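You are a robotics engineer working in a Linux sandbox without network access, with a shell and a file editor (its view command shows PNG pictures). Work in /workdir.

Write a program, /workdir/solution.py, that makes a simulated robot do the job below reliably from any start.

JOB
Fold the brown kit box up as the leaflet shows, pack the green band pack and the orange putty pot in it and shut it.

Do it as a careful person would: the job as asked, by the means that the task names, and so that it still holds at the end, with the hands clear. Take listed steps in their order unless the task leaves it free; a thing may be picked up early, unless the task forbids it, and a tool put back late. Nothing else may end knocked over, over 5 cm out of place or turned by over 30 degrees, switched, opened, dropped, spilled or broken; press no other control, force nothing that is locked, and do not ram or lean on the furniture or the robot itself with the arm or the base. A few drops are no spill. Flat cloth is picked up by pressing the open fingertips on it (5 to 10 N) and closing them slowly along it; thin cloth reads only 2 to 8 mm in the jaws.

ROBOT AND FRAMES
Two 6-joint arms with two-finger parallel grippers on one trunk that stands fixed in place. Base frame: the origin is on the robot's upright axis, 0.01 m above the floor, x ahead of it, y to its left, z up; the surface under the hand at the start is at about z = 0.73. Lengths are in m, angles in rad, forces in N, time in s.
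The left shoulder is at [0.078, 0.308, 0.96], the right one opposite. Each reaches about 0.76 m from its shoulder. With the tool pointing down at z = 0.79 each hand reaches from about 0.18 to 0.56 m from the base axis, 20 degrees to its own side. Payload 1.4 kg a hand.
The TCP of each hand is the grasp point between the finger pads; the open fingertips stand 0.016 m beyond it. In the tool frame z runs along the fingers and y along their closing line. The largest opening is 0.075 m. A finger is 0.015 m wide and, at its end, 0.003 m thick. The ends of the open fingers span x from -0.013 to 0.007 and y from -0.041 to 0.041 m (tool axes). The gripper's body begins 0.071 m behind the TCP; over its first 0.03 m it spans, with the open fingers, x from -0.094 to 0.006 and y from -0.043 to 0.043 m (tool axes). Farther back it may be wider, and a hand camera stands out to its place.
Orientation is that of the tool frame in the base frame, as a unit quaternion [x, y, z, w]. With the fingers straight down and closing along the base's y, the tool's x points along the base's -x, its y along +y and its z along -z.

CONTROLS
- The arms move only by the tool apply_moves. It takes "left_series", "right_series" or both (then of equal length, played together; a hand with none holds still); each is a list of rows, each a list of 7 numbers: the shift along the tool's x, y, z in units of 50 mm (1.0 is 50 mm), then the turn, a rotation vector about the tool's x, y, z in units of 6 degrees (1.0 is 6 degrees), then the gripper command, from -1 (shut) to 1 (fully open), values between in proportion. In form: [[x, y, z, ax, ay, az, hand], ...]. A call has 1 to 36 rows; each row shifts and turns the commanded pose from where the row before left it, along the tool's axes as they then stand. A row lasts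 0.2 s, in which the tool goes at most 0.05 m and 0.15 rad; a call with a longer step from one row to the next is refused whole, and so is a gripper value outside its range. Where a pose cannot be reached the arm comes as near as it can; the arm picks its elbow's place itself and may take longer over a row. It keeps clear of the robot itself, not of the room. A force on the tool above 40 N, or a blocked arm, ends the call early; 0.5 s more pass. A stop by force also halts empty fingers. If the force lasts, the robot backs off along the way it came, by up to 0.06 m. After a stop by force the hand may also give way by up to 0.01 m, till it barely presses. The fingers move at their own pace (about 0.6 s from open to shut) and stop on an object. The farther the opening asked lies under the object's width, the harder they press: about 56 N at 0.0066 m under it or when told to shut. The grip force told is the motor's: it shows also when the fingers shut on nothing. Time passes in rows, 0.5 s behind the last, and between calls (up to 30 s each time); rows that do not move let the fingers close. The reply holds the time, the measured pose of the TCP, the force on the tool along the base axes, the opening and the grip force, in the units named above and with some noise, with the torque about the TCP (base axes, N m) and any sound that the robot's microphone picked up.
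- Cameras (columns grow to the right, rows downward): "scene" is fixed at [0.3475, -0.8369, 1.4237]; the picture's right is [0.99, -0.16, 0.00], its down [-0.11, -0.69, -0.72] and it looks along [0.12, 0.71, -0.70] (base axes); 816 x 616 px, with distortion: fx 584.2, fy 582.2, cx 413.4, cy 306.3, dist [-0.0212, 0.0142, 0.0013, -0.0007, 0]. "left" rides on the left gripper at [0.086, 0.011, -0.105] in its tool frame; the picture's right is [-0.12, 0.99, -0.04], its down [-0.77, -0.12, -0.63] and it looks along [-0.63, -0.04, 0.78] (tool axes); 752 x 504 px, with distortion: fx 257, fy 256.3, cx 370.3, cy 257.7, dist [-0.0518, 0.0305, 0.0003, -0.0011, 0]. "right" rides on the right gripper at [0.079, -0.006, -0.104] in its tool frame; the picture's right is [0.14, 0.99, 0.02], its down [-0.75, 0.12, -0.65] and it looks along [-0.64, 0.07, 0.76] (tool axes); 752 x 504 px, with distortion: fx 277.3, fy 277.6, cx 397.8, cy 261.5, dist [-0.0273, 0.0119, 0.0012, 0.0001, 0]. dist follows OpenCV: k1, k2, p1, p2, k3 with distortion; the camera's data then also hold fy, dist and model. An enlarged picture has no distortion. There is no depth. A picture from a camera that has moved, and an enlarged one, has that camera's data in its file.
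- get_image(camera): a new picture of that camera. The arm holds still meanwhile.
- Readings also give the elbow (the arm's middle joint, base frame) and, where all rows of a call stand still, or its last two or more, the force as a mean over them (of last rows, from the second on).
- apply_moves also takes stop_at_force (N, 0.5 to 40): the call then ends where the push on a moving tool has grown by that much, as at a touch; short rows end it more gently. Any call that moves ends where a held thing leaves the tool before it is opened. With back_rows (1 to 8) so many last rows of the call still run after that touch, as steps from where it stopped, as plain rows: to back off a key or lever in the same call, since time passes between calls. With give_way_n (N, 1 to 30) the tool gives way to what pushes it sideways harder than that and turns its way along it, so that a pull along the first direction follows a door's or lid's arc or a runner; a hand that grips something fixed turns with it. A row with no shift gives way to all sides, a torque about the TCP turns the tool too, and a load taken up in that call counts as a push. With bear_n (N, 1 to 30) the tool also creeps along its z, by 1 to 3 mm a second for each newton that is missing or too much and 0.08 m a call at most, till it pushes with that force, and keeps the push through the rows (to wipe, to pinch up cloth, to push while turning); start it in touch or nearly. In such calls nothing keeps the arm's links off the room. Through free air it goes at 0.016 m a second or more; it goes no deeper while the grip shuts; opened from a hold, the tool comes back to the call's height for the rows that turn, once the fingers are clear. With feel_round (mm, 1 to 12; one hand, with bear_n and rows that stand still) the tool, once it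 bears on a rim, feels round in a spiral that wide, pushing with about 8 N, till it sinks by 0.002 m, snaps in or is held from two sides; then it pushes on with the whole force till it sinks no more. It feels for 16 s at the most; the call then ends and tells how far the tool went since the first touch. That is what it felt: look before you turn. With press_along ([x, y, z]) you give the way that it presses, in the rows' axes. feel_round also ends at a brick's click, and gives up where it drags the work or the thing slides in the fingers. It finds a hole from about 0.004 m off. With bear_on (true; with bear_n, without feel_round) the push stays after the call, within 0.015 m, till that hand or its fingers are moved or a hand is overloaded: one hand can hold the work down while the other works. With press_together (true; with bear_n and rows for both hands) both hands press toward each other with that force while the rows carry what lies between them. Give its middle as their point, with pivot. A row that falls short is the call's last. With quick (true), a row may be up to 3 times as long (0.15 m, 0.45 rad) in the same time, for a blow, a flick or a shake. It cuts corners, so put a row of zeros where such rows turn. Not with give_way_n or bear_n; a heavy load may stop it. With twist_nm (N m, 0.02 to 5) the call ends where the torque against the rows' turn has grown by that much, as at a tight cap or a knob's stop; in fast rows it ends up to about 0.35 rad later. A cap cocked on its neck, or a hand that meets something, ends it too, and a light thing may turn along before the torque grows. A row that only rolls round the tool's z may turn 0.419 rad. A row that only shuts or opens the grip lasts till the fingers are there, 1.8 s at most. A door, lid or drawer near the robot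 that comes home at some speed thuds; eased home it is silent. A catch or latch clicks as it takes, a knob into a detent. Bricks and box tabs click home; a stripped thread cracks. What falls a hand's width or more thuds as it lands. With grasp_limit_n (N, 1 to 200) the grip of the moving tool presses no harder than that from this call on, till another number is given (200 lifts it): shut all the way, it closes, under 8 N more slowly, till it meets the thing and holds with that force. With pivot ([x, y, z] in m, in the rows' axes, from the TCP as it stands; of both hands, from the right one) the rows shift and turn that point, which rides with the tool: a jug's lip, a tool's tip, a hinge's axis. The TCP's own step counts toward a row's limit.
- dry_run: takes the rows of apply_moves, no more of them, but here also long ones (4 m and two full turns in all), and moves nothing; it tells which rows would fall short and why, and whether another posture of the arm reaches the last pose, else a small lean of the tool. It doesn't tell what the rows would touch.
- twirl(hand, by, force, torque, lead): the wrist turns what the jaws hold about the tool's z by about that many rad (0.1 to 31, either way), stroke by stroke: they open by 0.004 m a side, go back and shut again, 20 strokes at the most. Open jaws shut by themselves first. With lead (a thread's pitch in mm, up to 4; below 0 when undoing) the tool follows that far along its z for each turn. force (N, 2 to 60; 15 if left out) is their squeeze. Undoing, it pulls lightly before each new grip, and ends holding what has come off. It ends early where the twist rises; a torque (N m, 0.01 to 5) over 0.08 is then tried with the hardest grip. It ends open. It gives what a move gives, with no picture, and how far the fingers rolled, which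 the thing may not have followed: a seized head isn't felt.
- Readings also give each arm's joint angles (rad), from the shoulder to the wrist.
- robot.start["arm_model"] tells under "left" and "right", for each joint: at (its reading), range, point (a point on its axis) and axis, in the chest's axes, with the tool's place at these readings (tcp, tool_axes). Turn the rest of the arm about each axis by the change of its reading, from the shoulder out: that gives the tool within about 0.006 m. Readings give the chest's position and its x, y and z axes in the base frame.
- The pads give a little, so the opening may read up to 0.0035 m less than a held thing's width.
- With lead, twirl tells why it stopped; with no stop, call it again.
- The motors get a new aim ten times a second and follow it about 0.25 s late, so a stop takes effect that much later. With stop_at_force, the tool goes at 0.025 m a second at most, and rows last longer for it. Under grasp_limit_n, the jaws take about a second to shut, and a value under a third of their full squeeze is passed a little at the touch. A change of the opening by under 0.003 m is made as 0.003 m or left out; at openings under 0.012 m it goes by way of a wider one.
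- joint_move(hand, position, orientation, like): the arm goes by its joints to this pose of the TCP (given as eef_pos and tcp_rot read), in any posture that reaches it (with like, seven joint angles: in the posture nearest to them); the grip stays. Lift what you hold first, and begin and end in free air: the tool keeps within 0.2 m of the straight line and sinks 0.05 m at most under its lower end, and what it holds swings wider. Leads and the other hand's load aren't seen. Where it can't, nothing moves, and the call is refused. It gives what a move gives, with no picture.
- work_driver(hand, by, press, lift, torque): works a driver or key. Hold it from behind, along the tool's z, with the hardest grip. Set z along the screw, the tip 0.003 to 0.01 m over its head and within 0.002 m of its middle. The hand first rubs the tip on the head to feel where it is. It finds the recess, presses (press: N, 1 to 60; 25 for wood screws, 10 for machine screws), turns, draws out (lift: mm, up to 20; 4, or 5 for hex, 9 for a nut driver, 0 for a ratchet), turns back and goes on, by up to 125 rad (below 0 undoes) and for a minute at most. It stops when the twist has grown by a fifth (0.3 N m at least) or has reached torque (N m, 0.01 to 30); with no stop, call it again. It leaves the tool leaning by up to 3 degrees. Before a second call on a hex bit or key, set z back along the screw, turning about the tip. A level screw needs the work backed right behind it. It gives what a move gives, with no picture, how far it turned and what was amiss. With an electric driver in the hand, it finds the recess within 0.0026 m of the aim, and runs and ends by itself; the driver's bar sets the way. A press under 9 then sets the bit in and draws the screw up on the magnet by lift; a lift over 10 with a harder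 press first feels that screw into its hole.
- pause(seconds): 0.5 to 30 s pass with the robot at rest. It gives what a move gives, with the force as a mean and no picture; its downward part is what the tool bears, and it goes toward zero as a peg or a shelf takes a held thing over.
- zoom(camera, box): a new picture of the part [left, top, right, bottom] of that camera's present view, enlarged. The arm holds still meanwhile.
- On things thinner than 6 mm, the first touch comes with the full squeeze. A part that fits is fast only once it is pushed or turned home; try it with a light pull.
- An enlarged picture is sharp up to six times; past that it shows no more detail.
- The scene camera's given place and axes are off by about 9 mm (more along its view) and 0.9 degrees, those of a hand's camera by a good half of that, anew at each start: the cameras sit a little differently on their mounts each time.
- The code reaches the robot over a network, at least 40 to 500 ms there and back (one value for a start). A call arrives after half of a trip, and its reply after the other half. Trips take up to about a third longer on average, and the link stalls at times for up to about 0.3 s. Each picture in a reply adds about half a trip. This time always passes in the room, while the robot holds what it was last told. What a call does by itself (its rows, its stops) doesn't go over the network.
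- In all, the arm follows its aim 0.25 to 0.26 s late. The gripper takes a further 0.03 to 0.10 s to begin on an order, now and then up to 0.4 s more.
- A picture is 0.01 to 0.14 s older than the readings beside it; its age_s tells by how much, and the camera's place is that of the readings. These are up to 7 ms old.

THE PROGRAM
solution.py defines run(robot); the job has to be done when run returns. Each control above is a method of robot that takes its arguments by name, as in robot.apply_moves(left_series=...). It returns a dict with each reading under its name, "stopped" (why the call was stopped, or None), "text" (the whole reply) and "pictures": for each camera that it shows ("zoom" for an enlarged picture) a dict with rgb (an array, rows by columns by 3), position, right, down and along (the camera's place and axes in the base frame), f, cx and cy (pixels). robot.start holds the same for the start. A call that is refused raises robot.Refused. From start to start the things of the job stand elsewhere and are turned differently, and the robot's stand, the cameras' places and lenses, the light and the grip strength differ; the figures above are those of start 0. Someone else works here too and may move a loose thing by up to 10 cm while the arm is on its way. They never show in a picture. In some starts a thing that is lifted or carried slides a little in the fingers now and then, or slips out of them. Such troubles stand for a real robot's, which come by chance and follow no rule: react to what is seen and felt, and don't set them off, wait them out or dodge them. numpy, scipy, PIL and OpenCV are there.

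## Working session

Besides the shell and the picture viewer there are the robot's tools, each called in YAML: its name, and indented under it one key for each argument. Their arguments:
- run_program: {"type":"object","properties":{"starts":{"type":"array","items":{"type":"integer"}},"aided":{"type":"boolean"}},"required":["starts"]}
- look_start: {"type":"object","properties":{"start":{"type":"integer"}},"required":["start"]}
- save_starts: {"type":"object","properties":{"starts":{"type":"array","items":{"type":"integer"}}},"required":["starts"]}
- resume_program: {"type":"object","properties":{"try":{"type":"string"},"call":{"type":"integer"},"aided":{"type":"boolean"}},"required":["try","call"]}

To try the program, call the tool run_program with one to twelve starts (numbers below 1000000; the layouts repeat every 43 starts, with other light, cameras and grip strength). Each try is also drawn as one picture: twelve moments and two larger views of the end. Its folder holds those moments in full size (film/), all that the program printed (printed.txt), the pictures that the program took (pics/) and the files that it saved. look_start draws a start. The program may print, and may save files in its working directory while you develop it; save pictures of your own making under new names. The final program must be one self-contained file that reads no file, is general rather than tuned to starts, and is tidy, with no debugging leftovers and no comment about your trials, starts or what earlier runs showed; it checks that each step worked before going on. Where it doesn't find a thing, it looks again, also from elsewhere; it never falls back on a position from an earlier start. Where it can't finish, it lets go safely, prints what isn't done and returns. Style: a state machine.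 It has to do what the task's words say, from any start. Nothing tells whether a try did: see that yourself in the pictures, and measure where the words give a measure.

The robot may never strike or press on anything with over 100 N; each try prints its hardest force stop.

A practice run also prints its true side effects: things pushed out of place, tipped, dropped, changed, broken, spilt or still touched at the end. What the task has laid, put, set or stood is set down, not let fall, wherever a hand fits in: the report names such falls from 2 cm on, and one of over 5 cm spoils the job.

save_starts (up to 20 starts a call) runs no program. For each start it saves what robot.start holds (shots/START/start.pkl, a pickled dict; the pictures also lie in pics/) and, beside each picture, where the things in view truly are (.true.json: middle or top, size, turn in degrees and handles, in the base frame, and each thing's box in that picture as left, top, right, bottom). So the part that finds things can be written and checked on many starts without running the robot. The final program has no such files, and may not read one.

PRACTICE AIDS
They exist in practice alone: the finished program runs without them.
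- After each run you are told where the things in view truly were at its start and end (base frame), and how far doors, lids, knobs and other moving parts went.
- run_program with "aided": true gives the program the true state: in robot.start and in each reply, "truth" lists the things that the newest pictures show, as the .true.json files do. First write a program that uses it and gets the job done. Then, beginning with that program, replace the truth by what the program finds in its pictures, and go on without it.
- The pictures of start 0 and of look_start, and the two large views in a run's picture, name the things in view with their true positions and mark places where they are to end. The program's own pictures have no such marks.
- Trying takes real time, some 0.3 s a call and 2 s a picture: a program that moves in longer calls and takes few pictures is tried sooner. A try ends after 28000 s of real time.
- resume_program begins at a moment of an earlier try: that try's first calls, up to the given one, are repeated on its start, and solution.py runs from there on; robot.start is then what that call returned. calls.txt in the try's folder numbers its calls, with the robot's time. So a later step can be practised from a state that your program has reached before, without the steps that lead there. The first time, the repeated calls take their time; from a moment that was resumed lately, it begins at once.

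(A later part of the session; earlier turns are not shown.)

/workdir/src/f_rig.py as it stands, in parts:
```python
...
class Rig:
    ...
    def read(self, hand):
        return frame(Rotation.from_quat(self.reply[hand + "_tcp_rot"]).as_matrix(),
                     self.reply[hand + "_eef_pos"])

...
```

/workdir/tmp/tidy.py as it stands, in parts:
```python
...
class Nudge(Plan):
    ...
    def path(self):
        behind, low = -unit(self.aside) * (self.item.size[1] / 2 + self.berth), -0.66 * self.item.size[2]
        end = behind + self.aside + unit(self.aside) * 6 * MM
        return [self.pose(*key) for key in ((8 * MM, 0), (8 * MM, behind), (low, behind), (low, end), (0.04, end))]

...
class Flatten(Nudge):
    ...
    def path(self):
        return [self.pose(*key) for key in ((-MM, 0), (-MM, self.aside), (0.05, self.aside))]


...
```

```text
truly, at the start (base frame, m): brown kit box middle [0.382, -0.027, 0.74], turned 173.0 degrees; green band pack middle [0.645, 0.065, 0.757], turned -68.0 degrees; brown kit box inside top [0.382, -0.029, 0.741], turned 173.0 degrees; orange putty pot middle [0.596, -0.013, 0.76], turned 153.0 degrees; brown kit box back wall middle [0.368, -0.135, 0.74], turned to -0.0 degrees (shut 90.0, open 0.0); brown kit box lid middle [0.355, -0.237, 0.74], turned to 0.0 degrees (shut 90.0, open 0.0); brown kit box right back ear middle [0.251, -0.119, 0.74], turned to 0.0 degrees (shut 90.0, open 0.0); brown kit box left back ear middle [0.486, -0.149, 0.74], turned to 0.0 degrees (shut 90.0, open 0.0); brown kit box right lid wing middle [0.248, -0.226, 0.74], turned to 0.0 degrees (shut 90.0, open 0.0); brown kit box left lid wing middle [0.461, -0.254, 0.74], turned to 0.0 degrees (shut 90.0, open 0.0); brown kit box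 right front ear middle [0.279, 0.094, 0.74], turned to -0.0 degrees (shut 90.0, open 0.0); brown kit box lid flap middle [0.343, -0.334, 0.74], turned to 0.0 degrees (shut 90.0, open 0.0); suction unit middle [0.407, 0.286, 0.797], turned 177.0 degrees; brown kit box right side middle [0.265, -0.012, 0.74], turned to 0.0 degrees (shut 90.0, open 0.0); brown kit box wall top middle [0.4, 0.11, 0.74], turned to -0.0 degrees (shut 90.0, open 0.0); brown kit box inner wall middle [0.404, 0.139, 0.74], turned to -0.0 degrees (shut 90.0, open 0.0)
truly, at the end (base frame, m): brown kit box middle [0.387, 0.004, 0.74], turned -176.0 degrees; red plug middle [0.318, 0.472, 0.755], turned -92.0 degrees; blue plug middle [0.32, 0.504, 0.755], turned 86.0 degrees; black plug middle [0.317, 0.442, 0.755], turned 86.0 degrees; yellow plug middle [0.315, 0.411, 0.755], turned 86.0 degrees; green plug middle [0.313, 0.38, 0.755], turned 86.0 degrees; blue shorts middle [0.405, -0.52, 0.771], its own corners (two of the hem, then the upper outer ends) [[0.355, -0.508, 0.739], [0.354, -0.628, 0.74], [0.462, -0.647, 0.743], [0.496, -0.499, 0.741]], the middle of its top edge [0.419, -0.599, 0.74], 19% lying open; suction unit middle [0.407, 0.286, 0.797], turned 177.0 degrees; blue lead middle [0.548, 0.491, 0.751]; electrotherapy board middle [0.542, 0.369, 0.743], turned 177.0 degrees
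truly, parts that move: brown kit box back wall turns from 90 (shut) to 0 (open) degrees: -0 at the start, -1.4 to 90.8 on the way, 87.8 at the end; brown kit box lid turns from 90 (shut) to 0 (open) degrees: 0 at the start, -0.2 to 94.7 on the way, 94.7 at the end; brown kit box right back ear turns from 90 (shut) to 0 (open) degrees: 0 at the start, -24.8 to 166.1 on the way, 89.7 at the end; brown kit box left back ear turns from 90 (shut) to 0 (open) degrees: 0 at the start, -7.7 to 157 on the way, 89.6 at the end; brown kit box right lid wing turns from 90 (shut) to 0 (open) degrees: 0 at the start, 0 to 158.1 on the way, 91.8 at the end; brown kit box left lid wing turns from 90 (shut) to 0 (open) degrees: 0 at the start, 0 to 162.7 on the way, 96 at the end; brown kit box right front ear turns from 90 (shut) to 0 (open) degrees: -0 at the start, -24.9 to 136.9 on the way, 89.6 at the end; brown kit box lid flap turns from 90 (shut) to 0 (open) degrees: 0 at the start, 0 to 120.4 on the way, 85.1 at the end

start 38: the program ran to its end; ended at 1625 s after 694 calls; force stops 0; side effects: none; picture: runs/100_start38/film.png
truly, at the start (base frame, m): brown kit box middle [0.362, -0.015, 0.741], turned -173.0 degrees; green band pack middle [0.575, 0.127, 0.758], turned 85.0 degrees; brown kit box inside top [0.362, -0.017, 0.742], turned -173.0 degrees; orange putty pot middle [0.574, 0.005, 0.761], turned -48.0 degrees; brown kit box back wall middle [0.375, -0.122, 0.741], turned to -0.0 degrees (shut 90.0, open 0.0); brown kit box lid middle [0.388, -0.225, 0.741], turned to 0.0 degrees (shut 90.0, open 0.0); brown kit box right back ear middle [0.258, -0.136, 0.741], turned to 0.0 degrees (shut 90.0, open 0.0); brown kit box right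 lid wing middle [0.282, -0.241, 0.741], turned to 0.0 degrees (shut 90.0, open 0.0); brown kit box left lid wing middle [0.495, -0.215, 0.741], turned to 0.0 degrees (shut 90.0, open 0.0); brown kit box left back ear middle [0.492, -0.107, 0.741], turned to 0.0 degrees (shut 90.0, open 0.0); brown kit box lid flap middle [0.4, -0.322, 0.741], turned to 0.0 degrees (shut 90.0, open 0.0); brown kit box right side middle [0.244, -0.03, 0.741], turned to 0.0 degrees (shut 90.0, open 0.0); brown kit box right front ear middle [0.231, 0.077, 0.741], turned to -0.0 degrees (shut 90.0, open 0.0); brown kit box left side middle [0.479, 0.0, 0.741], turned to 0.0 degrees (shut 90.0, open 0.0); brown kit box wall top middle [0.344, 0.122, 0.741], turned to -0.0 degrees (shut 90.0, open 0.0); brown kit box front wall middle [0.348, 0.092, 0.741], turned to -0.0 degrees (shut 90.0, open 0.0)
truly, at the end (base frame, m): brown kit box middle [0.38, -0.009, 0.741], turned -175.0 degrees; brown kit box inside top [0.38, -0.011, 0.742], turned -175.0 degrees; blue plug middle [0.256, 0.489, 0.756], turned 88.0 degrees; red plug middle [0.255, 0.458, 0.756], turned -90.0 degrees; black plug middle [0.255, 0.427, 0.756], turned 88.0 degrees; yellow plug middle [0.254, 0.396, 0.756], turned 88.0 degrees; blue shorts middle [0.376, -0.531, 0.772], its own corners (two of the hem, then the upper outer ends) [[0.325, -0.521, 0.741], [0.329, -0.641, 0.741], [0.437, -0.656, 0.744], [0.466, -0.507, 0.743]], the middle of its top edge [0.392, -0.61, 0.741], 19% lying open; suction unit middle [0.35, 0.275, 0.798], turned 179.0 degrees; blue lead middle [0.484, 0.484, 0.752]; red lead middle [0.484, 0.453, 0.752]; electrotherapy board middle [0.482, 0.362, 0.744], turned 179.0 degrees
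truly, parts that move: brown kit box back wall turns from 90 (shut) to 0 (open) degrees: -0 at the start, -2.9 to 90.5 on the way, 87.9 at the end; brown kit box lid turns from 90 (shut) to 0 (open) degrees: 0 at the start, -0.1 to 94.6 on the way, 94.5 at the end; brown kit box right back ear turns from 90 (shut) to 0 (open) degrees: 0 at the start, -12 to 167.4 on the way, 91.4 at the end; brown kit box right lid wing turns from 90 (shut) to 0 (open) degrees: 0 at the start, 0 to 159.2 on the way, 93.6 at the end; brown kit box left lid wing turns from 90 (shut) to 0 (open) degrees: 0 at the start, 0 to 164.4 on the way, 97.5 at the end; brown kit box left back ear turns from 90 (shut) to 0 (open) degrees: 0 at the start, -23.6 to 152.6 on the way, 91.5 at the end; brown kit box lid flap turns from 90 (shut) to 0 (open) degrees: 0 at the start, 0 to 124.2 on the way, 85.3 at the end; brown kit box right side turns from 90 (shut) to 0 (open) degrees: 0 at the start, 0 to 140.4 on the way, 90.1 at the end

start 39: the program ran to its end; ended at 1577 s after 764 calls; force stops 0; side effects: none; picture: runs/100_start39/film.png
truly, at the start (base frame, m): brown kit box middle [0.445, 0.045, 0.736], turned 172.0 degrees; green band pack middle [0.669, 0.205, 0.754], turned 120.0 degrees; brown kit box inside top [0.444, 0.043, 0.738], turned 172.0 degrees; orange putty pot middle [0.711, 0.095, 0.757], turned -108.0 degrees; brown kit box right front ear middle [0.343, 0.168, 0.736], turned to -0.0 degrees (shut 90.0, open 0.0); suction unit middle [0.435, 0.342, 0.793], turned -176.0 degrees; brown kit box wall top middle [0.464, 0.181, 0.736], turned to -0.0 degrees (shut 90.0, open 0.0); brown kit box inner wall middle [0.468, 0.211, 0.736],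 turned to -0.0 degrees (shut 90.0, open 0.0); brown kit box front wall middle [0.46, 0.152, 0.736], turned to -0.0 degrees (shut 90.0, open 0.0); brown kit box right side middle [0.328, 0.061, 0.736], turned to -0.0 degrees (shut 90.0, open 0.0); brown kit box right back ear middle [0.313, -0.045, 0.736], turned to 0.0 degrees (shut 90.0, open 0.0); brown kit box right lid wing middle [0.308, -0.153, 0.736], turned to 0.0 degrees (shut 90.0, open 0.0); green plug middle [0.33, 0.423, 0.752], turned 94.0 degrees; brown kit box back wall middle [0.43, -0.063, 0.736], turned to -0.0 degrees (shut 90.0, open 0.0); brown kit box lid middle [0.415, -0.165, 0.736], turned to 0.0 degrees (shut 90.0, open 0.0); yellow plug middle [0.328, 0.454, 0.752], turned 93.0 degrees
truly, at the end (base frame, m): brown kit box middle [0.392, 0.044, 0.736], turned -177.0 degrees; blue plug middle [0.321, 0.546, 0.752], turned 93.0 degrees; suction unit middle [0.435, 0.342, 0.793], turned -176.0 degrees; blue shorts middle [0.54, -0.457, 0.768], its own corners (two of the hem, then the upper outer ends) [[0.488, -0.452, 0.736], [0.504, -0.571, 0.736], [0.613, -0.575, 0.74], [0.627, -0.425, 0.738]], the middle of its top edge [0.564, -0.534, 0.736], 19% lying open; yellow lead middle [0.556, 0.471, 0.748]; red lead middle [0.552, 0.532, 0.748]; green lead middle [0.558, 0.44, 0.748]; blue lead middle [0.549, 0.564, 0.748]; electrotherapy board middle [0.558, 0.442, 0.74], turned -176.0 degrees; brown kit box wall top middle [0.388, 0.123, 0.789], turned to 86.5 degrees (shut 90.0, open 0.0); brown kit box right front ear middle [0.326, 0.119, 0.763], turned to 89.6 degrees (shut 90.0, open 0.0); brown kit box front wall middle [0.388, 0.126, 0.763], turned to 89.5 degrees (shut 90.0, open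 0.0); brown kit box inner wall middle [0.388, 0.119, 0.764], turned to 92.8 degrees (shut 90.0, open 0.0)
truly, parts that move: brown kit box right front ear turns from 90 (shut) to 0 (open) degrees: -0 at the start, -32.4 to 134.9 on the way, 89.6 at the end; brown kit box wall top turns from 90 (shut) to 0 (open) degrees: -0 at the start, -0 to 88.1 on the way, 86.5 at the end; brown kit box inner wall turns from 90 (shut) to 0 (open) degrees: -0 at the start, -0 to 121.8 on the way, 92.8 at the end; brown kit box front wall turns from 90 (shut) to 0 (open) degrees: -0 at the start, -0.1 to 92.6 on the way, 89.5 at the end; brown kit box right side turns from 90 (shut) to 0 (open) degrees: -0 at the start, -0 to 147.9 on the way, 90 at the end; brown kit box right back ear turns from 90 (shut) to 0 (open) degrees: 0 at the start, -32.4 to 159.1 on the way, 89.5 at the end; brown kit box right lid wing turns from 90 (shut) to 0 (open) degrees: 0 at the start, 0 to 161.8 on the way, 93.8 at the end; brown kit box back wall turns from 90 (shut) to 0 (open) degrees: -0 at the start, -1 to 90.6 on the way, 87.8 at the end

start 40: the program ran to its end; ended at 1425 s after 675 calls; force stops 0; side effects: none; picture: runs/100_start40/film.png
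truly, at the start (base frame, m): brown kit box middle [0.422, -0.049, 0.75], turned -151.0 degrees; green band pack middle [0.682, 0.14, 0.768], turned -71.0 degrees; brown kit box inside top [0.422, -0.051, 0.752], turned -151.0 degrees; orange putty pot middle [0.657, 0.019, 0.771], turned 18.0 degrees; red plug middle [0.273, 0.458, 0.766], turned -85.0 degrees; black plug middle [0.275, 0.427, 0.766], turned 93.0 degrees; blue plug middle [0.272, 0.489, 0.766], turned 92.0 degrees; yellow plug middle [0.277, 0.396, 0.766], turned 92.0 degrees; brown kit box right side middle [0.318, -0.106, 0.75], turned to 0.0 degrees (shut 90.0, open 0.0); green plug middle [0.279, 0.365, 0.766], turned 93.0 degrees; brown kit box right back ear middle [0.37, -0.2, 0.75], turned to 0.0 degrees (shut 90.0, open 0.0); brown kit box right front ear middle [0.266, -0.012, 0.75], turned to -0.0 degrees (shut 90.0, open 0.0); suction unit middle [0.383, 0.283, 0.807], turned -177.0 degrees; brown kit box back wall middle [0.474, -0.144, 0.75], turned to -0.0 degrees (shut 90.0, open 0.0); brown kit box front wall middle [0.369, 0.046, 0.75], turned to -0.0 degrees (shut 90.0, open 0.0); brown kit box wall top middle [0.355, 0.072, 0.75], turned to -0.0 degrees (shut 90.0, open 0.0)
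truly, at the end (base frame, m): brown kit box middle [0.381, -0.013, 0.75], turned -175.0 degrees; suction unit middle [0.383, 0.283, 0.807], turned -177.0 degrees; blue shorts middle [0.474, -0.518, 0.782], its own corners (two of the hem, then the upper outer ends) [[0.423, -0.512, 0.75], [0.437, -0.631, 0.75], [0.545, -0.638, 0.754], [0.562, -0.487, 0.752]], the middle of its top edge [0.497, -0.595, 0.75], 19% lying open; blue lead middle [0.5, 0.502, 0.762]; black lead middle [0.504, 0.44, 0.762]; yellow lead middle [0.506, 0.409, 0.762]; electrotherapy board middle [0.507, 0.38, 0.754], turned -177.0 degrees
truly, parts that move: brown kit box right side turns from 90 (shut) to 0 (open) degrees: 0 at the start, 0 to 145.5 on the way, 91.2 at the end; brown kit box right back ear turns from 90 (shut) to 0 (open) degrees: 0 at the start, -25.8 to 172 on the way, 90.3 at the end; brown kit box right front ear turns from 90 (shut) to 0 (open) degrees: -0 at the start, -25.8 to 126.9 on the way, 89.6 at the end; brown kit box back wall turns from 90 (shut) to 0 (open) degrees: -0 at the start, -1.9 to 90.8 on the way, 87.8 at the end; brown kit box front wall turns from 90 (shut) to 0 (open) degrees: -0 at the start, -0 to 93.5 on the way, 89.5 at the end; brown kit box wall top turns from 90 (shut) to 0 (open) degrees: -0 at the start, -0.3 to 95 on the way, 85.2 at the end; brown kit box left side turns from 90 (shut) to 0 (open) degrees: 0 at the start, 0 to 143.6 on the way, 89.7 at the end; brown kit box left front ear turns from 90 (shut) to 0 (open) degrees: -0 at the start, -20.7 to 130.7 on the way, 89.6 at the end

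start 41: the program ran to its end; ended at 1552 s after 746 calls; force stops 0; side effects: none; picture: runs/100_start41/film.png
truly, at the start (base frame, m): brown kit box middle [0.387, -0.2, 0.744], turned 176.0 degrees; green band pack middle [0.609, -0.024, 0.761], turned 80.0 degrees; brown kit box inside top [0.387, -0.202, 0.745], turned 176.0 degrees; orange putty pot middle [0.597, -0.126, 0.764], turned 88.0 degrees; blue plug middle [0.237, 0.359, 0.759], turned 88.0 degrees; red plug middle [0.236, 0.327, 0.759], turned -89.0 degrees; black plug middle [0.236, 0.297, 0.759], turned 89.0 degrees; yellow plug middle [0.236, 0.266, 0.759], turned 88.0 degrees; green plug middle [0.235, 0.235, 0.759], turned 89.0 degrees; blue lead middle [0.465, 0.357, 0.755]; red lead middle [0.465, 0.325, 0.755]; black lead middle [0.465, 0.293, 0.755]; brown kit box right side middle [0.269, -0.191, 0.744], turned to 0.0 degrees (shut 90.0, open 0.0); brown kit box right back ear middle [0.261, -0.299, 0.744], turned to 0.0 degrees (shut 90.0, open 0.0); brown kit box back wall middle [0.379, -0.308, 0.744], turned to -0.0 degrees (shut 90.0, open 0.0); yellow lead middle [0.465, 0.263, 0.755]
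truly, at the end (base frame, m): brown kit box middle [0.395, -0.138, 0.744], turned -176.0 degrees; brown kit box inside top [0.395, -0.14, 0.745], turned -176.0 degrees; blue plug middle [0.237, 0.359, 0.759], turned 88.0 degrees; red plug middle [0.236, 0.327, 0.759], turned -89.0 degrees; black plug middle [0.236, 0.297, 0.759], turned 89.0 degrees; yellow plug middle [0.236, 0.266, 0.759], turned 88.0 degrees; blue shorts middle [0.368, -0.66, 0.775], its own corners (two of the hem, then the upper outer ends) [[0.318, -0.651, 0.744], [0.323, -0.77, 0.744], [0.431, -0.784, 0.747], [0.458, -0.635, 0.745]], the middle of its top edge [0.386, -0.738, 0.744], 19% lying open; blue lead middle [0.465, 0.357, 0.755]; green plug middle [0.235, 0.235, 0.759], turned 89.0 degrees; red lead middle [0.465, 0.325, 0.755]; brown kit box right back ear middle [0.338, -0.221, 0.77], turned to 89.5 degrees (shut 90.0, open 0.0); black lead middle [0.465, 0.293, 0.755]; brown kit box back wall middle [0.4, -0.221, 0.771], turned to 87.9 degrees (shut 90.0, open 0.0); yellow lead middle [0.465, 0.263, 0.755]; suction unit middle [0.333, 0.145, 0.801], turned 179.0 degrees; green lead middle [0.464, 0.232, 0.755]
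truly, parts that move: brown kit box right side turns from 90 (shut) to 0 (open) degrees: 0 at the start, 0 to 142.8 on the way, 90.6 at the end; brown kit box right back ear turns from 90 (shut) to 0 (open) degrees: 0 at the start, -18.3 to 153.9 on the way, 89.5 at the end; brown kit box back wall turns from 90 (shut) to 0 (open) degrees: -0 at the start, -1 to 90.5 on the way, 87.9 at the end; brown kit box right front ear turns from 90 (shut) to 0 (open) degrees: -0 at the start, -18.3 to 120 on the way, 89.6 at the end; brown kit box right lid wing turns from 90 (shut) to 0 (open) degrees: 0 at the start, 0 to 169.5 on the way, 98.7 at the end; brown kit box front wall turns from 90 (shut) to 0 (open) degrees: -0 at the start, -0 to 94.3 on the way, 89.6 at the end; brown kit box lid turns from 90 (shut) to 0 (open) degrees: 0 at the start, -0.1 to 94.6 on the way, 94.6 at the end; brown kit box left side turns from 90 (shut) to 0 (open) degrees: 0 at the start, 0 to 142 on the way, 89.7 at the end

start 42: the program ran to its end; ended at 1754 s after 809 calls; force stops 0; side effects: kit board was pushed out of place; picture: runs/100_start42/film.png
truly, at the start (base frame, m): brown kit box middle [0.45, -0.186, 0.742], turned -167.0 degrees; green band pack middle [0.65, 0.006, 0.759], turned 90.0 degrees; brown kit box inside top [0.451, -0.188, 0.743], turned -167.0 degrees; orange putty pot middle [0.673, -0.119, 0.762], turned -52.0 degrees; brown kit box right side middle [0.335, -0.213, 0.742], turned to 0.0 degrees (shut 90.0, open 0.0); brown kit box right back ear middle [0.359, -0.318, 0.742], turned to 0.0 degrees (shut 90.0, open 0.0); blue plug middle [0.345, 0.387, 0.757], turned 86.0 degrees; red plug middle [0.344, 0.356,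 0.757], turned -91.0 degrees; brown kit box right front ear middle [0.311, -0.108, 0.742], turned to 0.0 degrees (shut 90.0, open 0.0); black plug middle [0.342, 0.325, 0.757], turned 87.0 degrees; yellow plug middle [0.341, 0.294, 0.757], turned 86.0 degrees; brown kit box back wall middle [0.475, -0.292, 0.742], turned to 0.0 degrees (shut 90.0, open 0.0); green plug middle [0.339, 0.263, 0.757], turned 87.0 degrees; brown kit box front wall middle [0.426, -0.081, 0.742], turned to 0.0 degrees (shut 90.0, open 0.0); brown kit box wall top middle [0.419, -0.052, 0.742], turned to -0.0 degrees (shut 90.0, open 0.0); brown kit box right lid wing middle [0.394, -0.42, 0.742], turned to -0.0 degrees (shut 90.0, open 0.0)
truly, at the end (base frame, m): blue plug middle [0.345, 0.387, 0.757], turned 86.0 degrees; red plug middle [0.344, 0.356, 0.757], turned -91.0 degrees; green plug middle [0.339, 0.263, 0.757], turned 87.0 degrees; blue shorts middle [0.447, -0.637, 0.773], its own corners (two of the hem, then the upper outer ends) [[0.396, -0.619, 0.741], [0.392, -0.744, 0.742], [0.498, -0.767, 0.745], [0.539, -0.624, 0.743]], the middle of its top edge [0.456, -0.718, 0.742], 18% lying open; brown kit box right back ear middle [0.338, -0.196, 0.768], turned to 89.5 degrees (shut 90.0, open 0.0); brown kit box back wall middle [0.4, -0.196, 0.768], turned to 87.8 degrees (shut 90.0, open 0.0); suction unit middle [0.434, 0.17, 0.799], turned 177.0 degrees; blue lead middle [0.573, 0.377, 0.753]; red lead middle [0.572, 0.345, 0.753]; brown kit box left back ear middle [0.462, -0.187, 0.768], turned to 89.5 degrees (shut 90.0, open 0.0); brown kit box right lid wing middle [0.309, -0.123, 0.771], turned to 90.1 degrees (shut 90.0, open 0.0); brown kit box right side middle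 [0.304, -0.119, 0.768], turned to 89.7 degrees (shut 90.0, open 0.0); brown kit box lid middle [0.395, -0.12, 0.791], turned to 94.7 degrees (shut 90.0, open 0.0)
truly, parts that move: brown kit box right side turns from 90 (shut) to 0 (open) degrees: 0 at the start, 0 to 146.7 on the way, 89.7 at the end; brown kit box right back ear turns from 90 (shut) to 0 (open) degrees: 0 at the start, -27.9 to 160.4 on the way, 89.5 at the end; brown kit box right front ear turns from 90 (shut) to 0 (open) degrees: 0 at the start, -27.9 to 123.9 on the way, 89.6 at the end; brown kit box back wall turns from 90 (shut) to 0 (open) degrees: 0 at the start, -4.5 to 90.7 on the way, 87.8 at the end; brown kit box front wall turns from 90 (shut) to 0 (open) degrees: 0 at the start, 0 to 94.1 on the way, 89.5 at the end; brown kit box wall top turns from 90 (shut) to 0 (open) degrees: -0 at the start, -0.2 to 84.5 on the way, 82.9 at the end; brown kit box right lid wing turns from 90 (shut) to 0 (open) degrees: -0 at the start, -0 to 155.8 on the way, 90.1 at the end; brown kit box inner wall turns from 90 (shut) to 0 (open) degrees: -0 at the start, -0 to 122.4 on the way, 96.3 at the end
```

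```bash
cd /workdir; wc -c runs/100_*/printed.txt | tr '\n' ' '; echo; tail -3 runs/100_start42/calls.txt | cut -c1-200; ls runs/100_start42/pics | wc -l; ls runs/100_start42/pics | tail -8 | tr '\n' ' '; rm -f tmp/m.png; python3 - <<'E'
import cv2,numpy as np,glob
ims=[]
for s in range(31,43):
    fs=sorted(glob.glob(f'runs/100_start{s}/pics/*left.png'))
    im=cv2.imread(fs[-1]) if fs else cv2.imread(sorted(glob.glob(f'runs/100_start{s}/film/*.png'))[-1])
    c=cv2.resize(im,(451,302));cv2.putText(c,f'{s} '+(fs[-1].split('/')[-1] if fs else ''),(5,292),0,.6,(0,0,255),2);ims.append(c)
cv2.imwrite('tmp/m.png',np.vstack([np.hstack(ims[i:i+4]) for i in(0,4,8)]))
E
```

```text
0 runs/100_start31/printed.txt 0 runs/100_start32/printed.txt 0 runs/100_start33/printed.txt 0 runs/100_start34/printed.txt 0 runs/100_start35/printed.txt 0 runs/100_start36/printed.txt 0 runs/100_start37/printed.txt 0 runs/100_start38/printed.txt 0 runs/100_start39/printed.txt 0 runs/100_start40/printed.txt 0 runs/100_start41/printed.txt 0 runs/100_start42/printed.txt 0 total 
807 1732.3 s apply_moves
808 1732.5 s get_image
809 1753.8 s apply_moves
262
848_left.json 848_left.png 862_zoom.json 862_zoom.png 865_left.json 865_left.png 869_right.json 869_right.png 
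```

View /workdir/tmp/m.png

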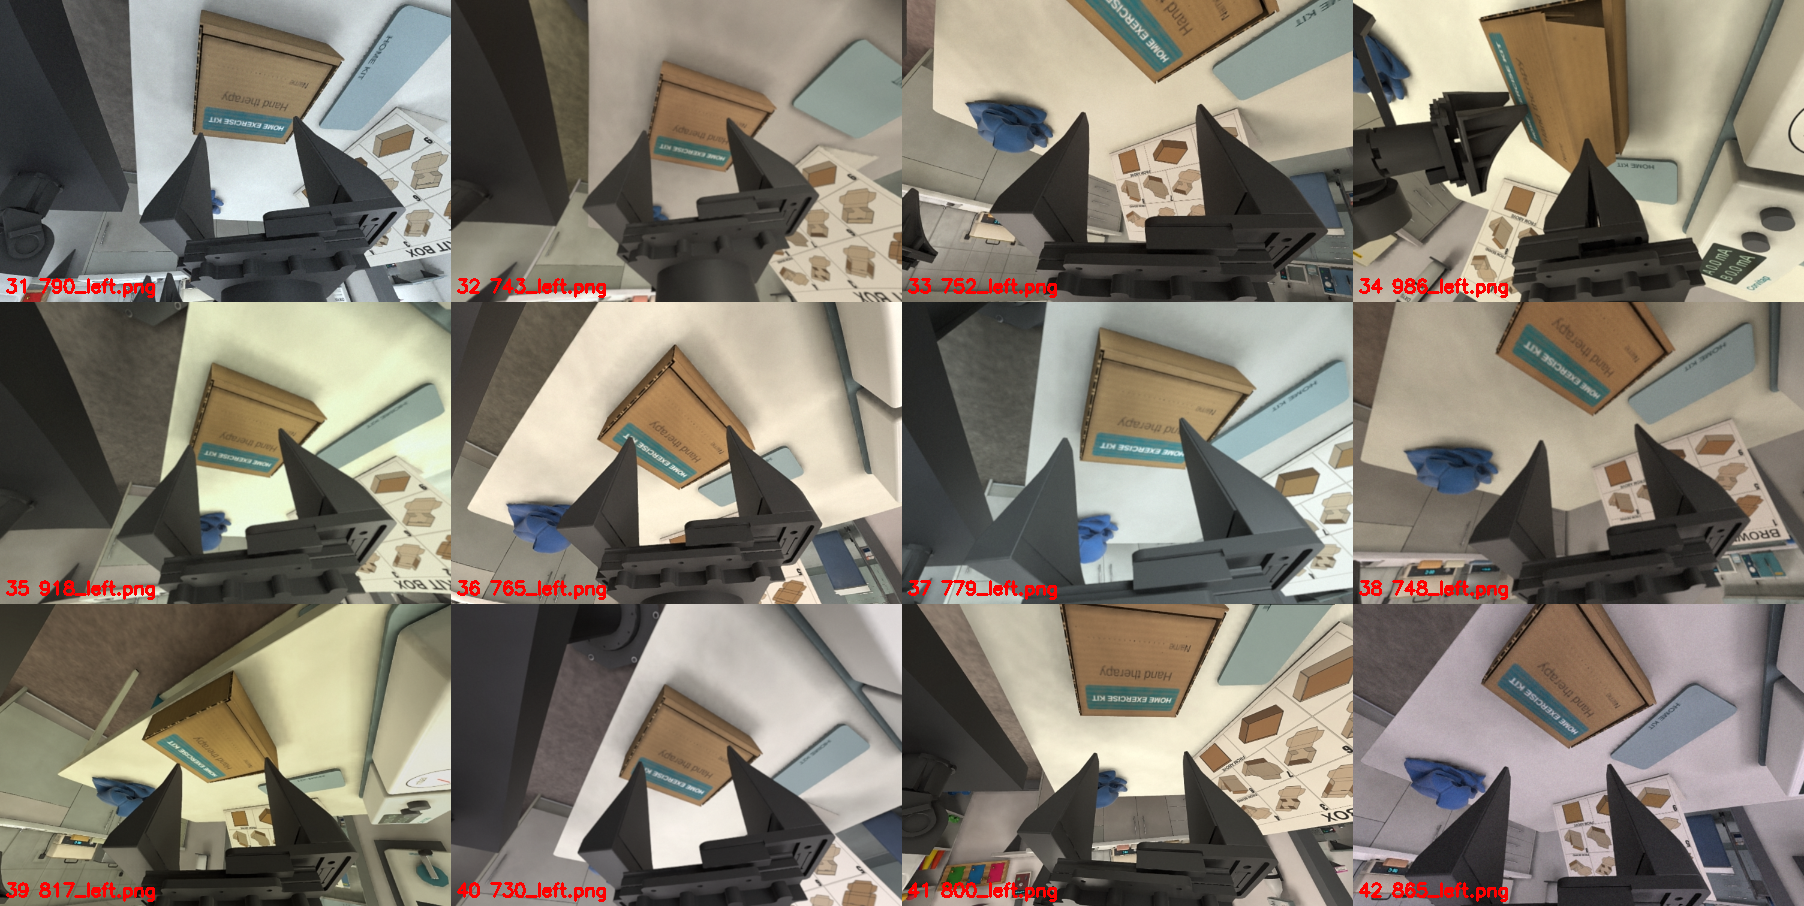

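View /workdir/runs/100_start42/film.png

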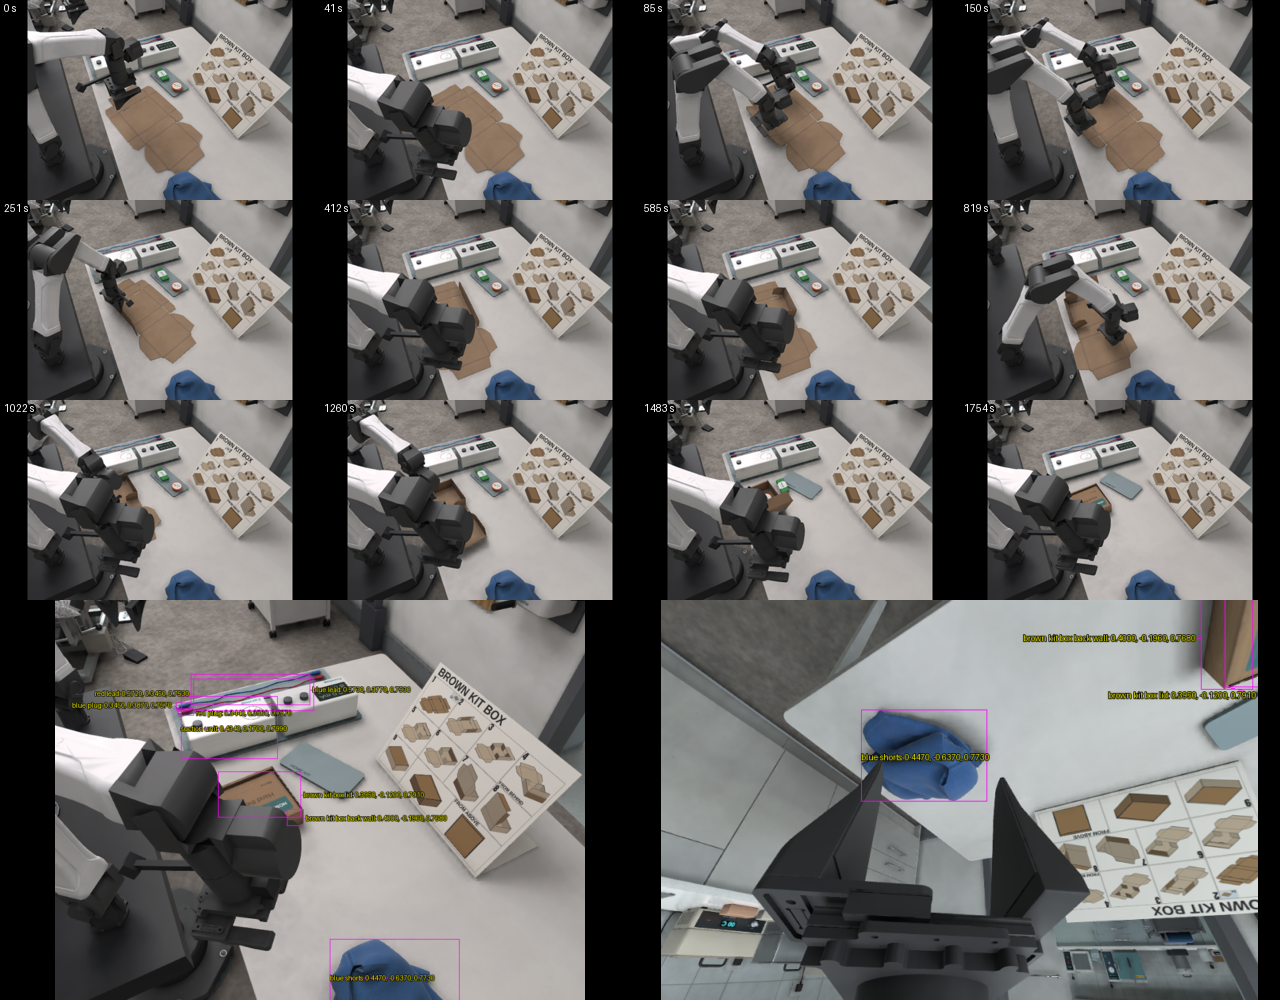

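```bash
cd /workdir && awk '$2>1290 && $2<1560' runs/100_start42/calls.txt | awk '{printf "%s:%s:%s ",$1,$2,substr($4,1,1)}'; echo; ls runs/100_start42/pics/*.png | sed 's/.*\///' | awk -F_ '$1>735' | tr '\n' ' '; rm -f tmp/m.png; python3 - <<'E'
import cv2,numpy as np,glob,os
fs=sorted(glob.glob('runs/100_start42/pics/*.png'),key=lambda f:int(os.path.basename(f).split('_')[0]))
fs=[f for f in fs if 735<int(os.path.basename(f).split('_')[0])<815][:16];ims=[]
for f in fs:
    c=cv2.resize(cv2.imread(f),(451,302));cv2.putText(c,f.split('/')[-1],(5,292),0,.6,(0,0,255),2);ims.append(c)
while len(ims)%4: ims.append(ims[0]*0)
cv2.imwrite('tmp/m.png',np.vstack([np.hstack(ims[i:i+4]) for i in range(0,len(ims),4)]))
E
```

```text
659:1293.9:p 660:1296.1:a 661:1298.1:a 662:1298.2:g 663:1304.5:a 664:1307.9:a 665:1311.1:a 666:1311.1:g 667:1312.1:a 668:1312.9:a 669:1316.6:a 670:1321.4:a 671:1321.5:g 672:1322.7:a 673:1323.4:a 674:1325.4:a 675:1331.0:a 676:1334.2:a 677:1338.8:p 678:1342.0:a 679:1344.1:a 680:1344.2:g 681:1344.3:g 682:1350.5:a 683:1353.1:a 684:1353.2:g 685:1359.5:a 686:1366.5:a 687:1366.6:g 688:1371.3:a 689:1371.3:g 690:1373.7:a 691:1374.5:a 692:1375.5:a 693:1376.3:a 694:1378.9:a 695:1380.0:a 696:1385.9:a 697:1386.0:g 698:1387.0:a 699:1387.8:a 700:1391.8:a 701:1394.1:a 702:1394.2:g 703:1402.1:a 704:1402.9:a 705:1409.1:a 706:1409.2:g 707:1416.4:a 708:1422.6:a 709:1422.7:g 710:1424.8:a 711:1425.6:a 712:1426.6:a 713:1427.3:a 714:1428.1:a 715:1428.9:a 716:1429.7:a 717:1430.4:a 718:1438.2:a 719:1439.8:a 720:1447.3:a 721:1453.5:a 722:1453.6:g 723:1460.9:a 724:1469.0:a 725:1469.0:g 726:1472.7:a 727:1475.4:a 728:1483.4:a 729:1484.5:a 730:1485.3:j 731:1493.2:a 732:1493.9:j 733:1494.0:g 734:1501.9:a 735:1509.8:a 736:1510.7:a 737:1510.8:g 738:1539.9:a 739:1542.5:a 740:1549.4:a 741:1549.4:g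 
737_left.png 738_right.png 741_left.png 744_right.png 746_right.png 754_right.png 759_right.png 764_left.png 767_right.png 780_left.png 783_right.png 792_left.png 796_right.png 800_left.png 805_right.png 809_right.png 810_zoom.png 812_right.png 819_right.png 824_right.png 826_right.png 830_right.png 831_zoom.png 836_left.png 842_right.png 846_left.png 848_left.png 862_zoom.png 865_left.png 869_right.png 
```

View /workdir/tmp/m.png

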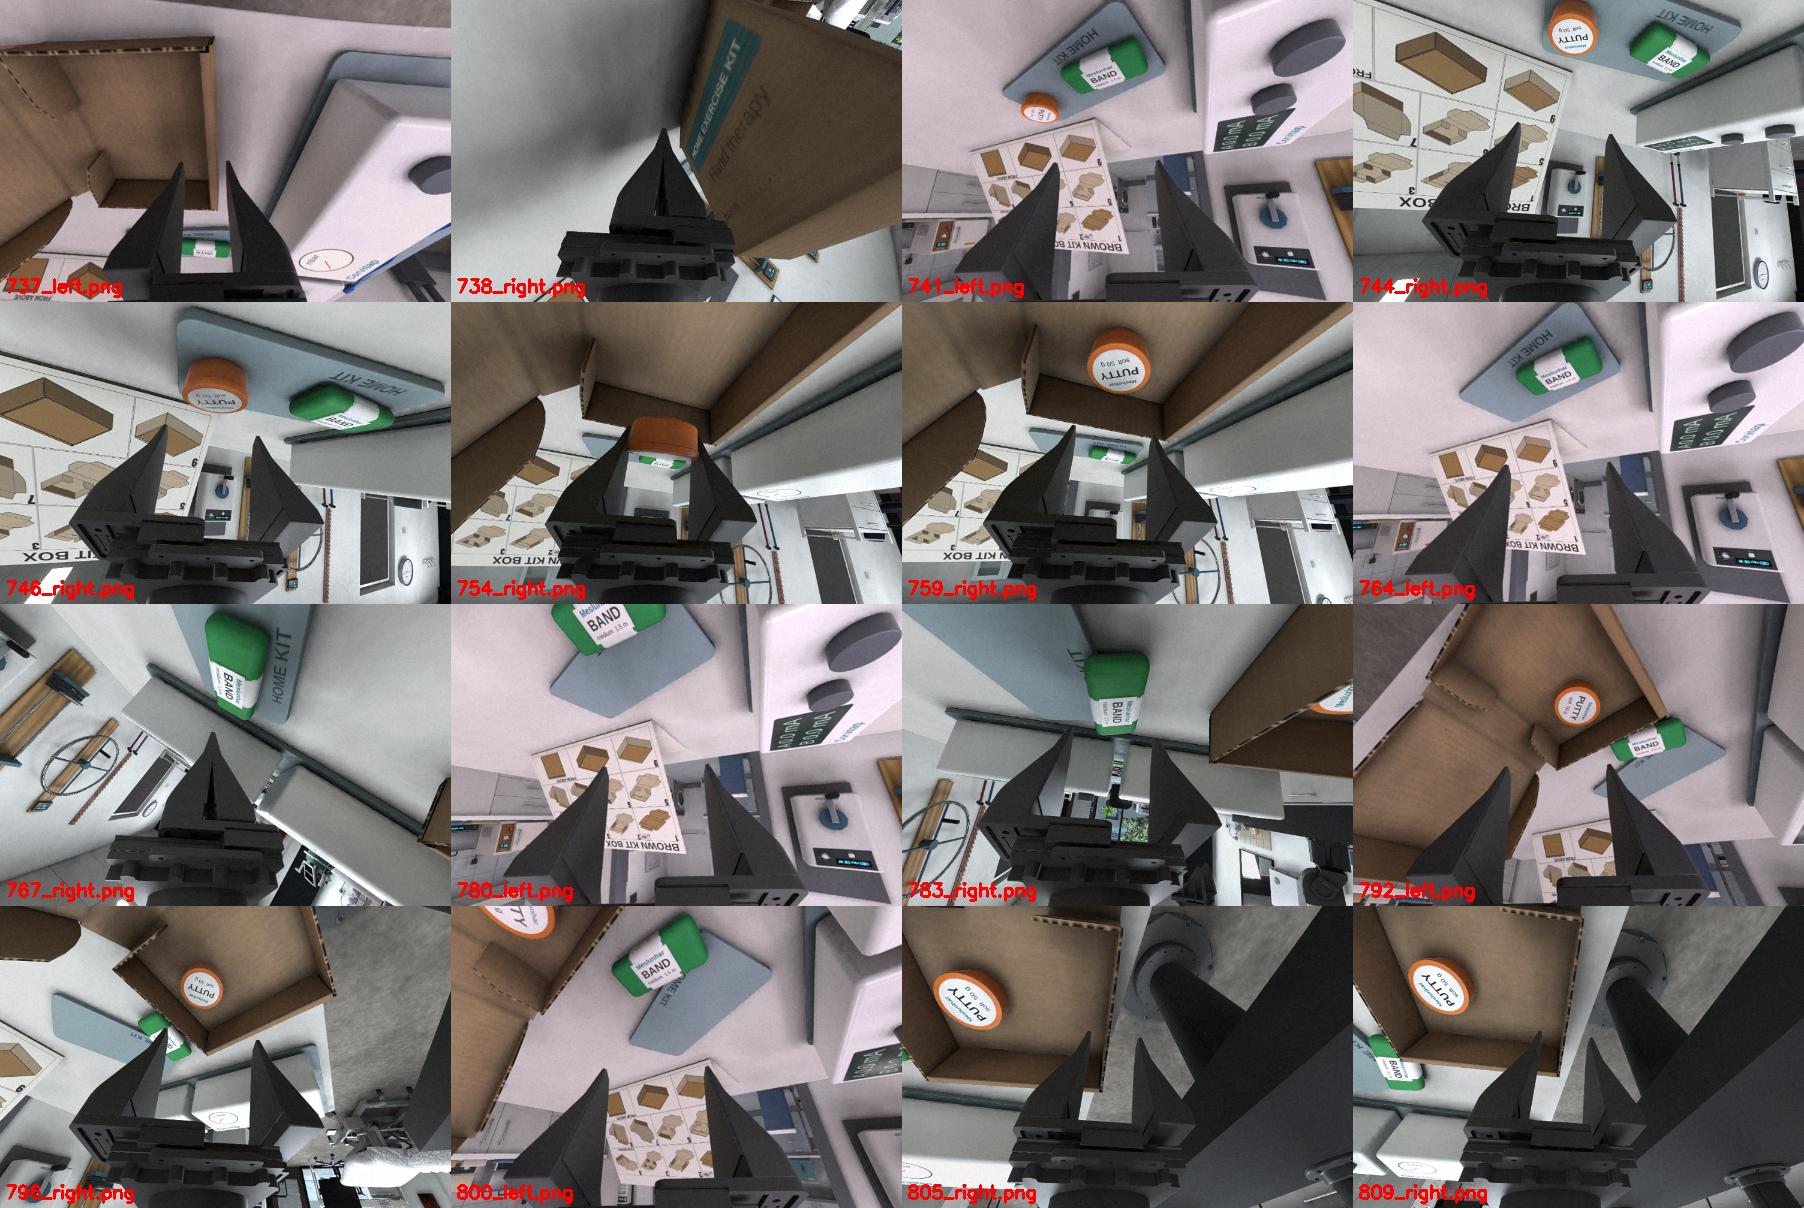

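```bash
cd /workdir && grep -n "def bearing" -A48 src/f_rig.py | cut -d- -f2-; python3 - <<'E'
import glob,re
for f in sorted(glob.glob('runs/09[3-9]_start*/log.txt')):
    L=open(f).read().split('\n');cur=None
    for i,l in enumerate(L):
        m=re.search(r'(planned|roomiest \S+ \S+) Nudge (.*?)( \[.*)?$',l)
        if m: cur=m[2]
        if ' item ' in l: it=l
        if cur and ' tip ' in l:
            n=int(l.split()[0][1:])-int(it.split()[0][1:]);q=re.findall(r'\[(.*?)\]',it);t=re.findall(r'\[(.*?)\]',l)
            dz=float(q[0].split()[2])-float(q[1].split()[2])+9 if len(q)>1 else None
            print(f[5:-8].replace('_start',':'),it.split()[2],cur,'calls',n,'dz',dz,'tipz',t[0].split()[2],'lag',t[1].split()[2],'F',t[2].split()[2]);cur=None
E
```

```text
157:    def bearing(self, hand):
        return self.reply[hand + "_ft_force"][2]

    def land(self, hand, pose):
        """Lowers the fingertips at this pose till they touch; gives the command that just takes them there."""
        trim = self.settle(hand, shifted(pose, 6 * MM * Z)) * [1, 1, 0]
        free = np.clip(self.lag(hand)[2], 2 * MM, 5 * MM)
        for depth in np.arange(1, 19, 1.7) * MM:
            self.move(hand, [shifted(pose, trim - depth * Z)], 0.004)
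            lag = self.lag(hand)[2]
            if self.bearing(hand) > (6 if lag > 3 * MM else 8) or lag > free + 6 * MM:
                self.where(hand)
                return shifted(pose, trim + (apply(self.pose(hand), TIP) - apply(pose, TIP)) * Z)
        raise Trouble("the fingertips met nothing")

    def felt_height(self, hand, tip, height, tolerance=7 * MM):
        """Takes in that this point of the tool touches at this height in the box's frame."""
        point = apply(self.pose(hand), tip)
        slopes = np.r_[Z, np.cross(point, Z)] @ self.belief.tool_slopes(hand, self.read(hand))
        slopes[self.belief.part["box"]] -= np.r_[Z, np.cross(point - self.belief.box[:3, 3], Z)]
        miss = height - apply(inverse(self.belief.box), point)[2] - 0.07 * MM * self.bearing(hand)
        log('felt', round(miss * 1000, 1))
        if abs(miss) > tolerance:
            raise Trouble("the fingertips came down on something else")
        self.belief.measure(slopes, miss, 0.4 * MM)

    def picture(self, name):
        """A hand camera's picture, or the scene camera's enlarged round the box; arms masked."""
        if name == "scene":
            frames = panel_frames(self.belief.angles)
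            corners = np.vstack([apply(frames[n], panel.outline) for n, panel in PANELS.items()])
            camera = self.belief.camera(self.scene)[0]
            pixels = self.scene.pixels(apply(inverse(camera) @ self.belief.box, corners))
            low = np.clip(pixels.min(0) - 35, 0, self.scene.size - 60)
            high = np.clip(pixels.max(0) + 35, 60, self.scene.size)
            reply = self.call("zoom", camera=name, box=[int(v) for v in (*low, *high)])
            view = View(name, reply["pictures"]["zoom"])
        else:
            view = View(name, self.call("get_image", camera=name)["pictures"][name])
        self.mask_robot(view)
        return view

    def mask_robot(self, view):
        parts = [block(*PLATFORM)]
        for hand in HANDS:
            links, own = self.belief.links(hand, self.read(hand)), hand_parts(self.gap(hand))
            parts += [apply(self.pose(hand), p) for p in (own[:-2] if hand == view.name else own)]
            parts += [apply(links[index], p) for index, p in LINK_PARTS]
        to_camera = inverse(self.belief.camera(view)[0])
093:45 green left v11 t13 l40 calls 6 dz -1.0 tipz 26.4 lag 6. F 7.1
093:53 green right v16 t53 l55 calls 3 dz -8.0 tipz 40.8 lag 11.3 F 4.4
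093:55 green left v11 t19 l52 calls 7 dz -4.0 tipz 27.8 lag 9.4 F 4.1
093:63 green left v37 t76 l59 calls 6 dz 2.0 tipz 32.1 lag 9.4 F 5.9
093:63 green left v5 t-1 l51 calls 7 dz -2.0 tipz 30.1 lag 9.4 F 4.7
094:106 green left v38 t78 l59 calls 7 dz -4.0 tipz 28.8 lag 9.2 F 5.7
094:106 green left v0 t-0 l46 calls 4 dz -4.0 tipz 43.7 lag 11. F 6.1
094:106 green left v-0 t-4 l39 calls 5 dz -8.0 tipz 16.9 lag 4.1 F 8.4
094:49 green left v17 t52 l52 calls 8 dz -5.0 tipz 25.6 lag 9.8 F 3.7
094:49 green left v-3 t-1 l50 calls 10 dz -5.0 tipz 26. lag 11.9 F 4.
094:52 green left v4 t-0 l50 calls 8 dz -7.0 tipz 23.4 lag 8.5 F 4.
094:55 orang left v-12 t-43 l58 calls 7 dz -6.0 tipz 36.1 lag 9.2 F 4.9
094:55 orang left v-12 t-43 l58 calls 7 dz -6.0 tipz 36.3 lag 9.6 F 3.9
094:55 orang left v-12 t-44 l59 calls 7 dz -6.0 tipz 36.3 lag 9.4 F 4.2
094:55 orang left v-7 t-42 l58 calls 6 dz -6.0 tipz 37. lag 8.3 F 2.2
094:55 orang left v-8 t-42 l58 calls 7 dz -5.0 tipz 36.8 lag 9.4 F 3.4
094:55 orang left v-12 t-43 l58 calls 8 dz -6.0 tipz 36.1 lag 11.3 F 4.3
094:55 orang left v-6 t-41 l58 calls 7 dz -6.0 tipz 36.7 lag 9.5 F 4.3
094:55 orang left v-6 t-42 l59 calls 7 dz -6.0 tipz 36.8 lag 9.9 F 4.9
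094:55 orang left v-12 t-42 l58 calls 6 dz -7.0 tipz 36.3 lag 8.3 F 3.7
094:55 orang left v-6 t-22 l56 calls 3 dz -13.0 tipz 58.2 lag 17.1 F 4.8
094:55 green left v12 t20 l53 calls 7 dz -4.0 tipz 29.1 lag 8.4 F 3.6
094:64 green left v11 t16 l51 calls 7 dz -3.0 tipz 29.1 lag 8.9 F 3.2
094:65 green left v4 t0 l50 calls 7 dz -4.0 tipz 28.4 lag 9.1 F 4.6
094:95 green right v7 t53 l54 calls 6 dz 1.0 tipz 32.6 lag 9. F 5.4
095:55 orang left v-2 t-55 l57 calls 7 dz -7.0 tipz 34.8 lag 9.4 F 4.9
095:55 green left v2 t1 l53 calls 7 dz -4.0 tipz 29.2 lag 8.2 F 4.7
095:98 orang left v-3 t-53 l57 calls 6 dz -2.0 tipz 37.2 lag 9.6 F 4.7
095:98 green left v3 t-0 l54 calls 7 dz 2.0 tipz 31.5 lag 8.7 F 4.
096:114 green left v9 t2 l45 calls 6 dz -5.0 tipz 28.2 lag 7.1 F 6.9
096:114 green left v11 t5 l43 calls 5 dz -5.0 tipz 28.7 lag 6.2 F 6.8
096:114 green left v19 t20 l32 calls 5 dz -8.0 tipz 27.5 lag 7.6 F 7.1
096:138 green right v18 t59 l54 calls 7 dz 2.0 tipz 32. lag 8.3 F 5.2
096:149 green left v38 t77 l59 calls 7 dz -1.0 tipz 27.7 lag 8.7 F 6.
096:149 green left v4 t0 l52 calls 8 dz -2.0 tipz 28.2 lag 8.7 F 4.1
096:149 green left v2 t-5 l38 calls 9 dz 0.0 tipz 7.1 lag 8.9 F 8.7
096:97 green left v-4 t4 l38 calls 3 dz -11.0 tipz 27.7 lag 4.5 F 9.8
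097:131 green left v7 t8 l40 calls 5 dz -3.0 tipz 26.6 lag 3.9 F 7.
097:132 green left v19 t21 l38 calls 7 dz -6.0 tipz 26.4 lag 6.1 F 6.9
097:133 green right v22 t32 l44 calls 4 dz 2.0 tipz 31.4 lag 4. F 6.1
097:134 green left v-1 t0 l31 calls 6 dz 0.0 tipz 26.1 lag 4.7 F 6.8
097:139 green right v18 t72 l59 calls 4 dz 4.0 tipz 35.8 lag 8.3 F 5.
097:139 green right v-15 t-30 l52 calls 6 dz 6.0 tipz 37.8 lag 9.1 F 3.6
097:144 green left v16 t27 l45 calls 5 dz -10.0 tipz 24.5 lag 4.4 F 6.5
097:147 green left v29 t-9 l26 calls 6 dz -7.0 tipz 24.7 lag 5.3 F 7.1
098:131 green left v34 t19 l42 calls 4 dz 0.0 tipz 29.5 lag 2.8 F 10.
098:149 green left v39 t77 l59 calls 6 dz 0.0 tipz 31.6 lag 8.3 F 5.2
098:149 green left v12 t0 l52 calls 7 dz -3.0 tipz 30.5 lag 9.1 F 4.1
098:150 green left v7 t1 l52 calls 7 dz 3.0 tipz 33.6 lag 9.4 F 4.2
098:52 green right v15 t48 l50 calls 6 dz 4.0 tipz 32. lag 6.5 F 6.1
099:131 green left v32 t23 l41 calls 4 dz 1.0 tipz 29.7 lag 3.1 F 7.
099:150 green left v5 t6 l51 calls 8 dz 0.0 tipz 26.6 lag 9.3 F 3.9
099:88 green left v14 t-12 l41 calls 5 dz -4.0 tipz 27.4 lag 5. F 9.4
099:97 green left v6 t-6 l36 calls 5 dz -7.0 tipz 27.9 lag 5.7 F 6.7
```

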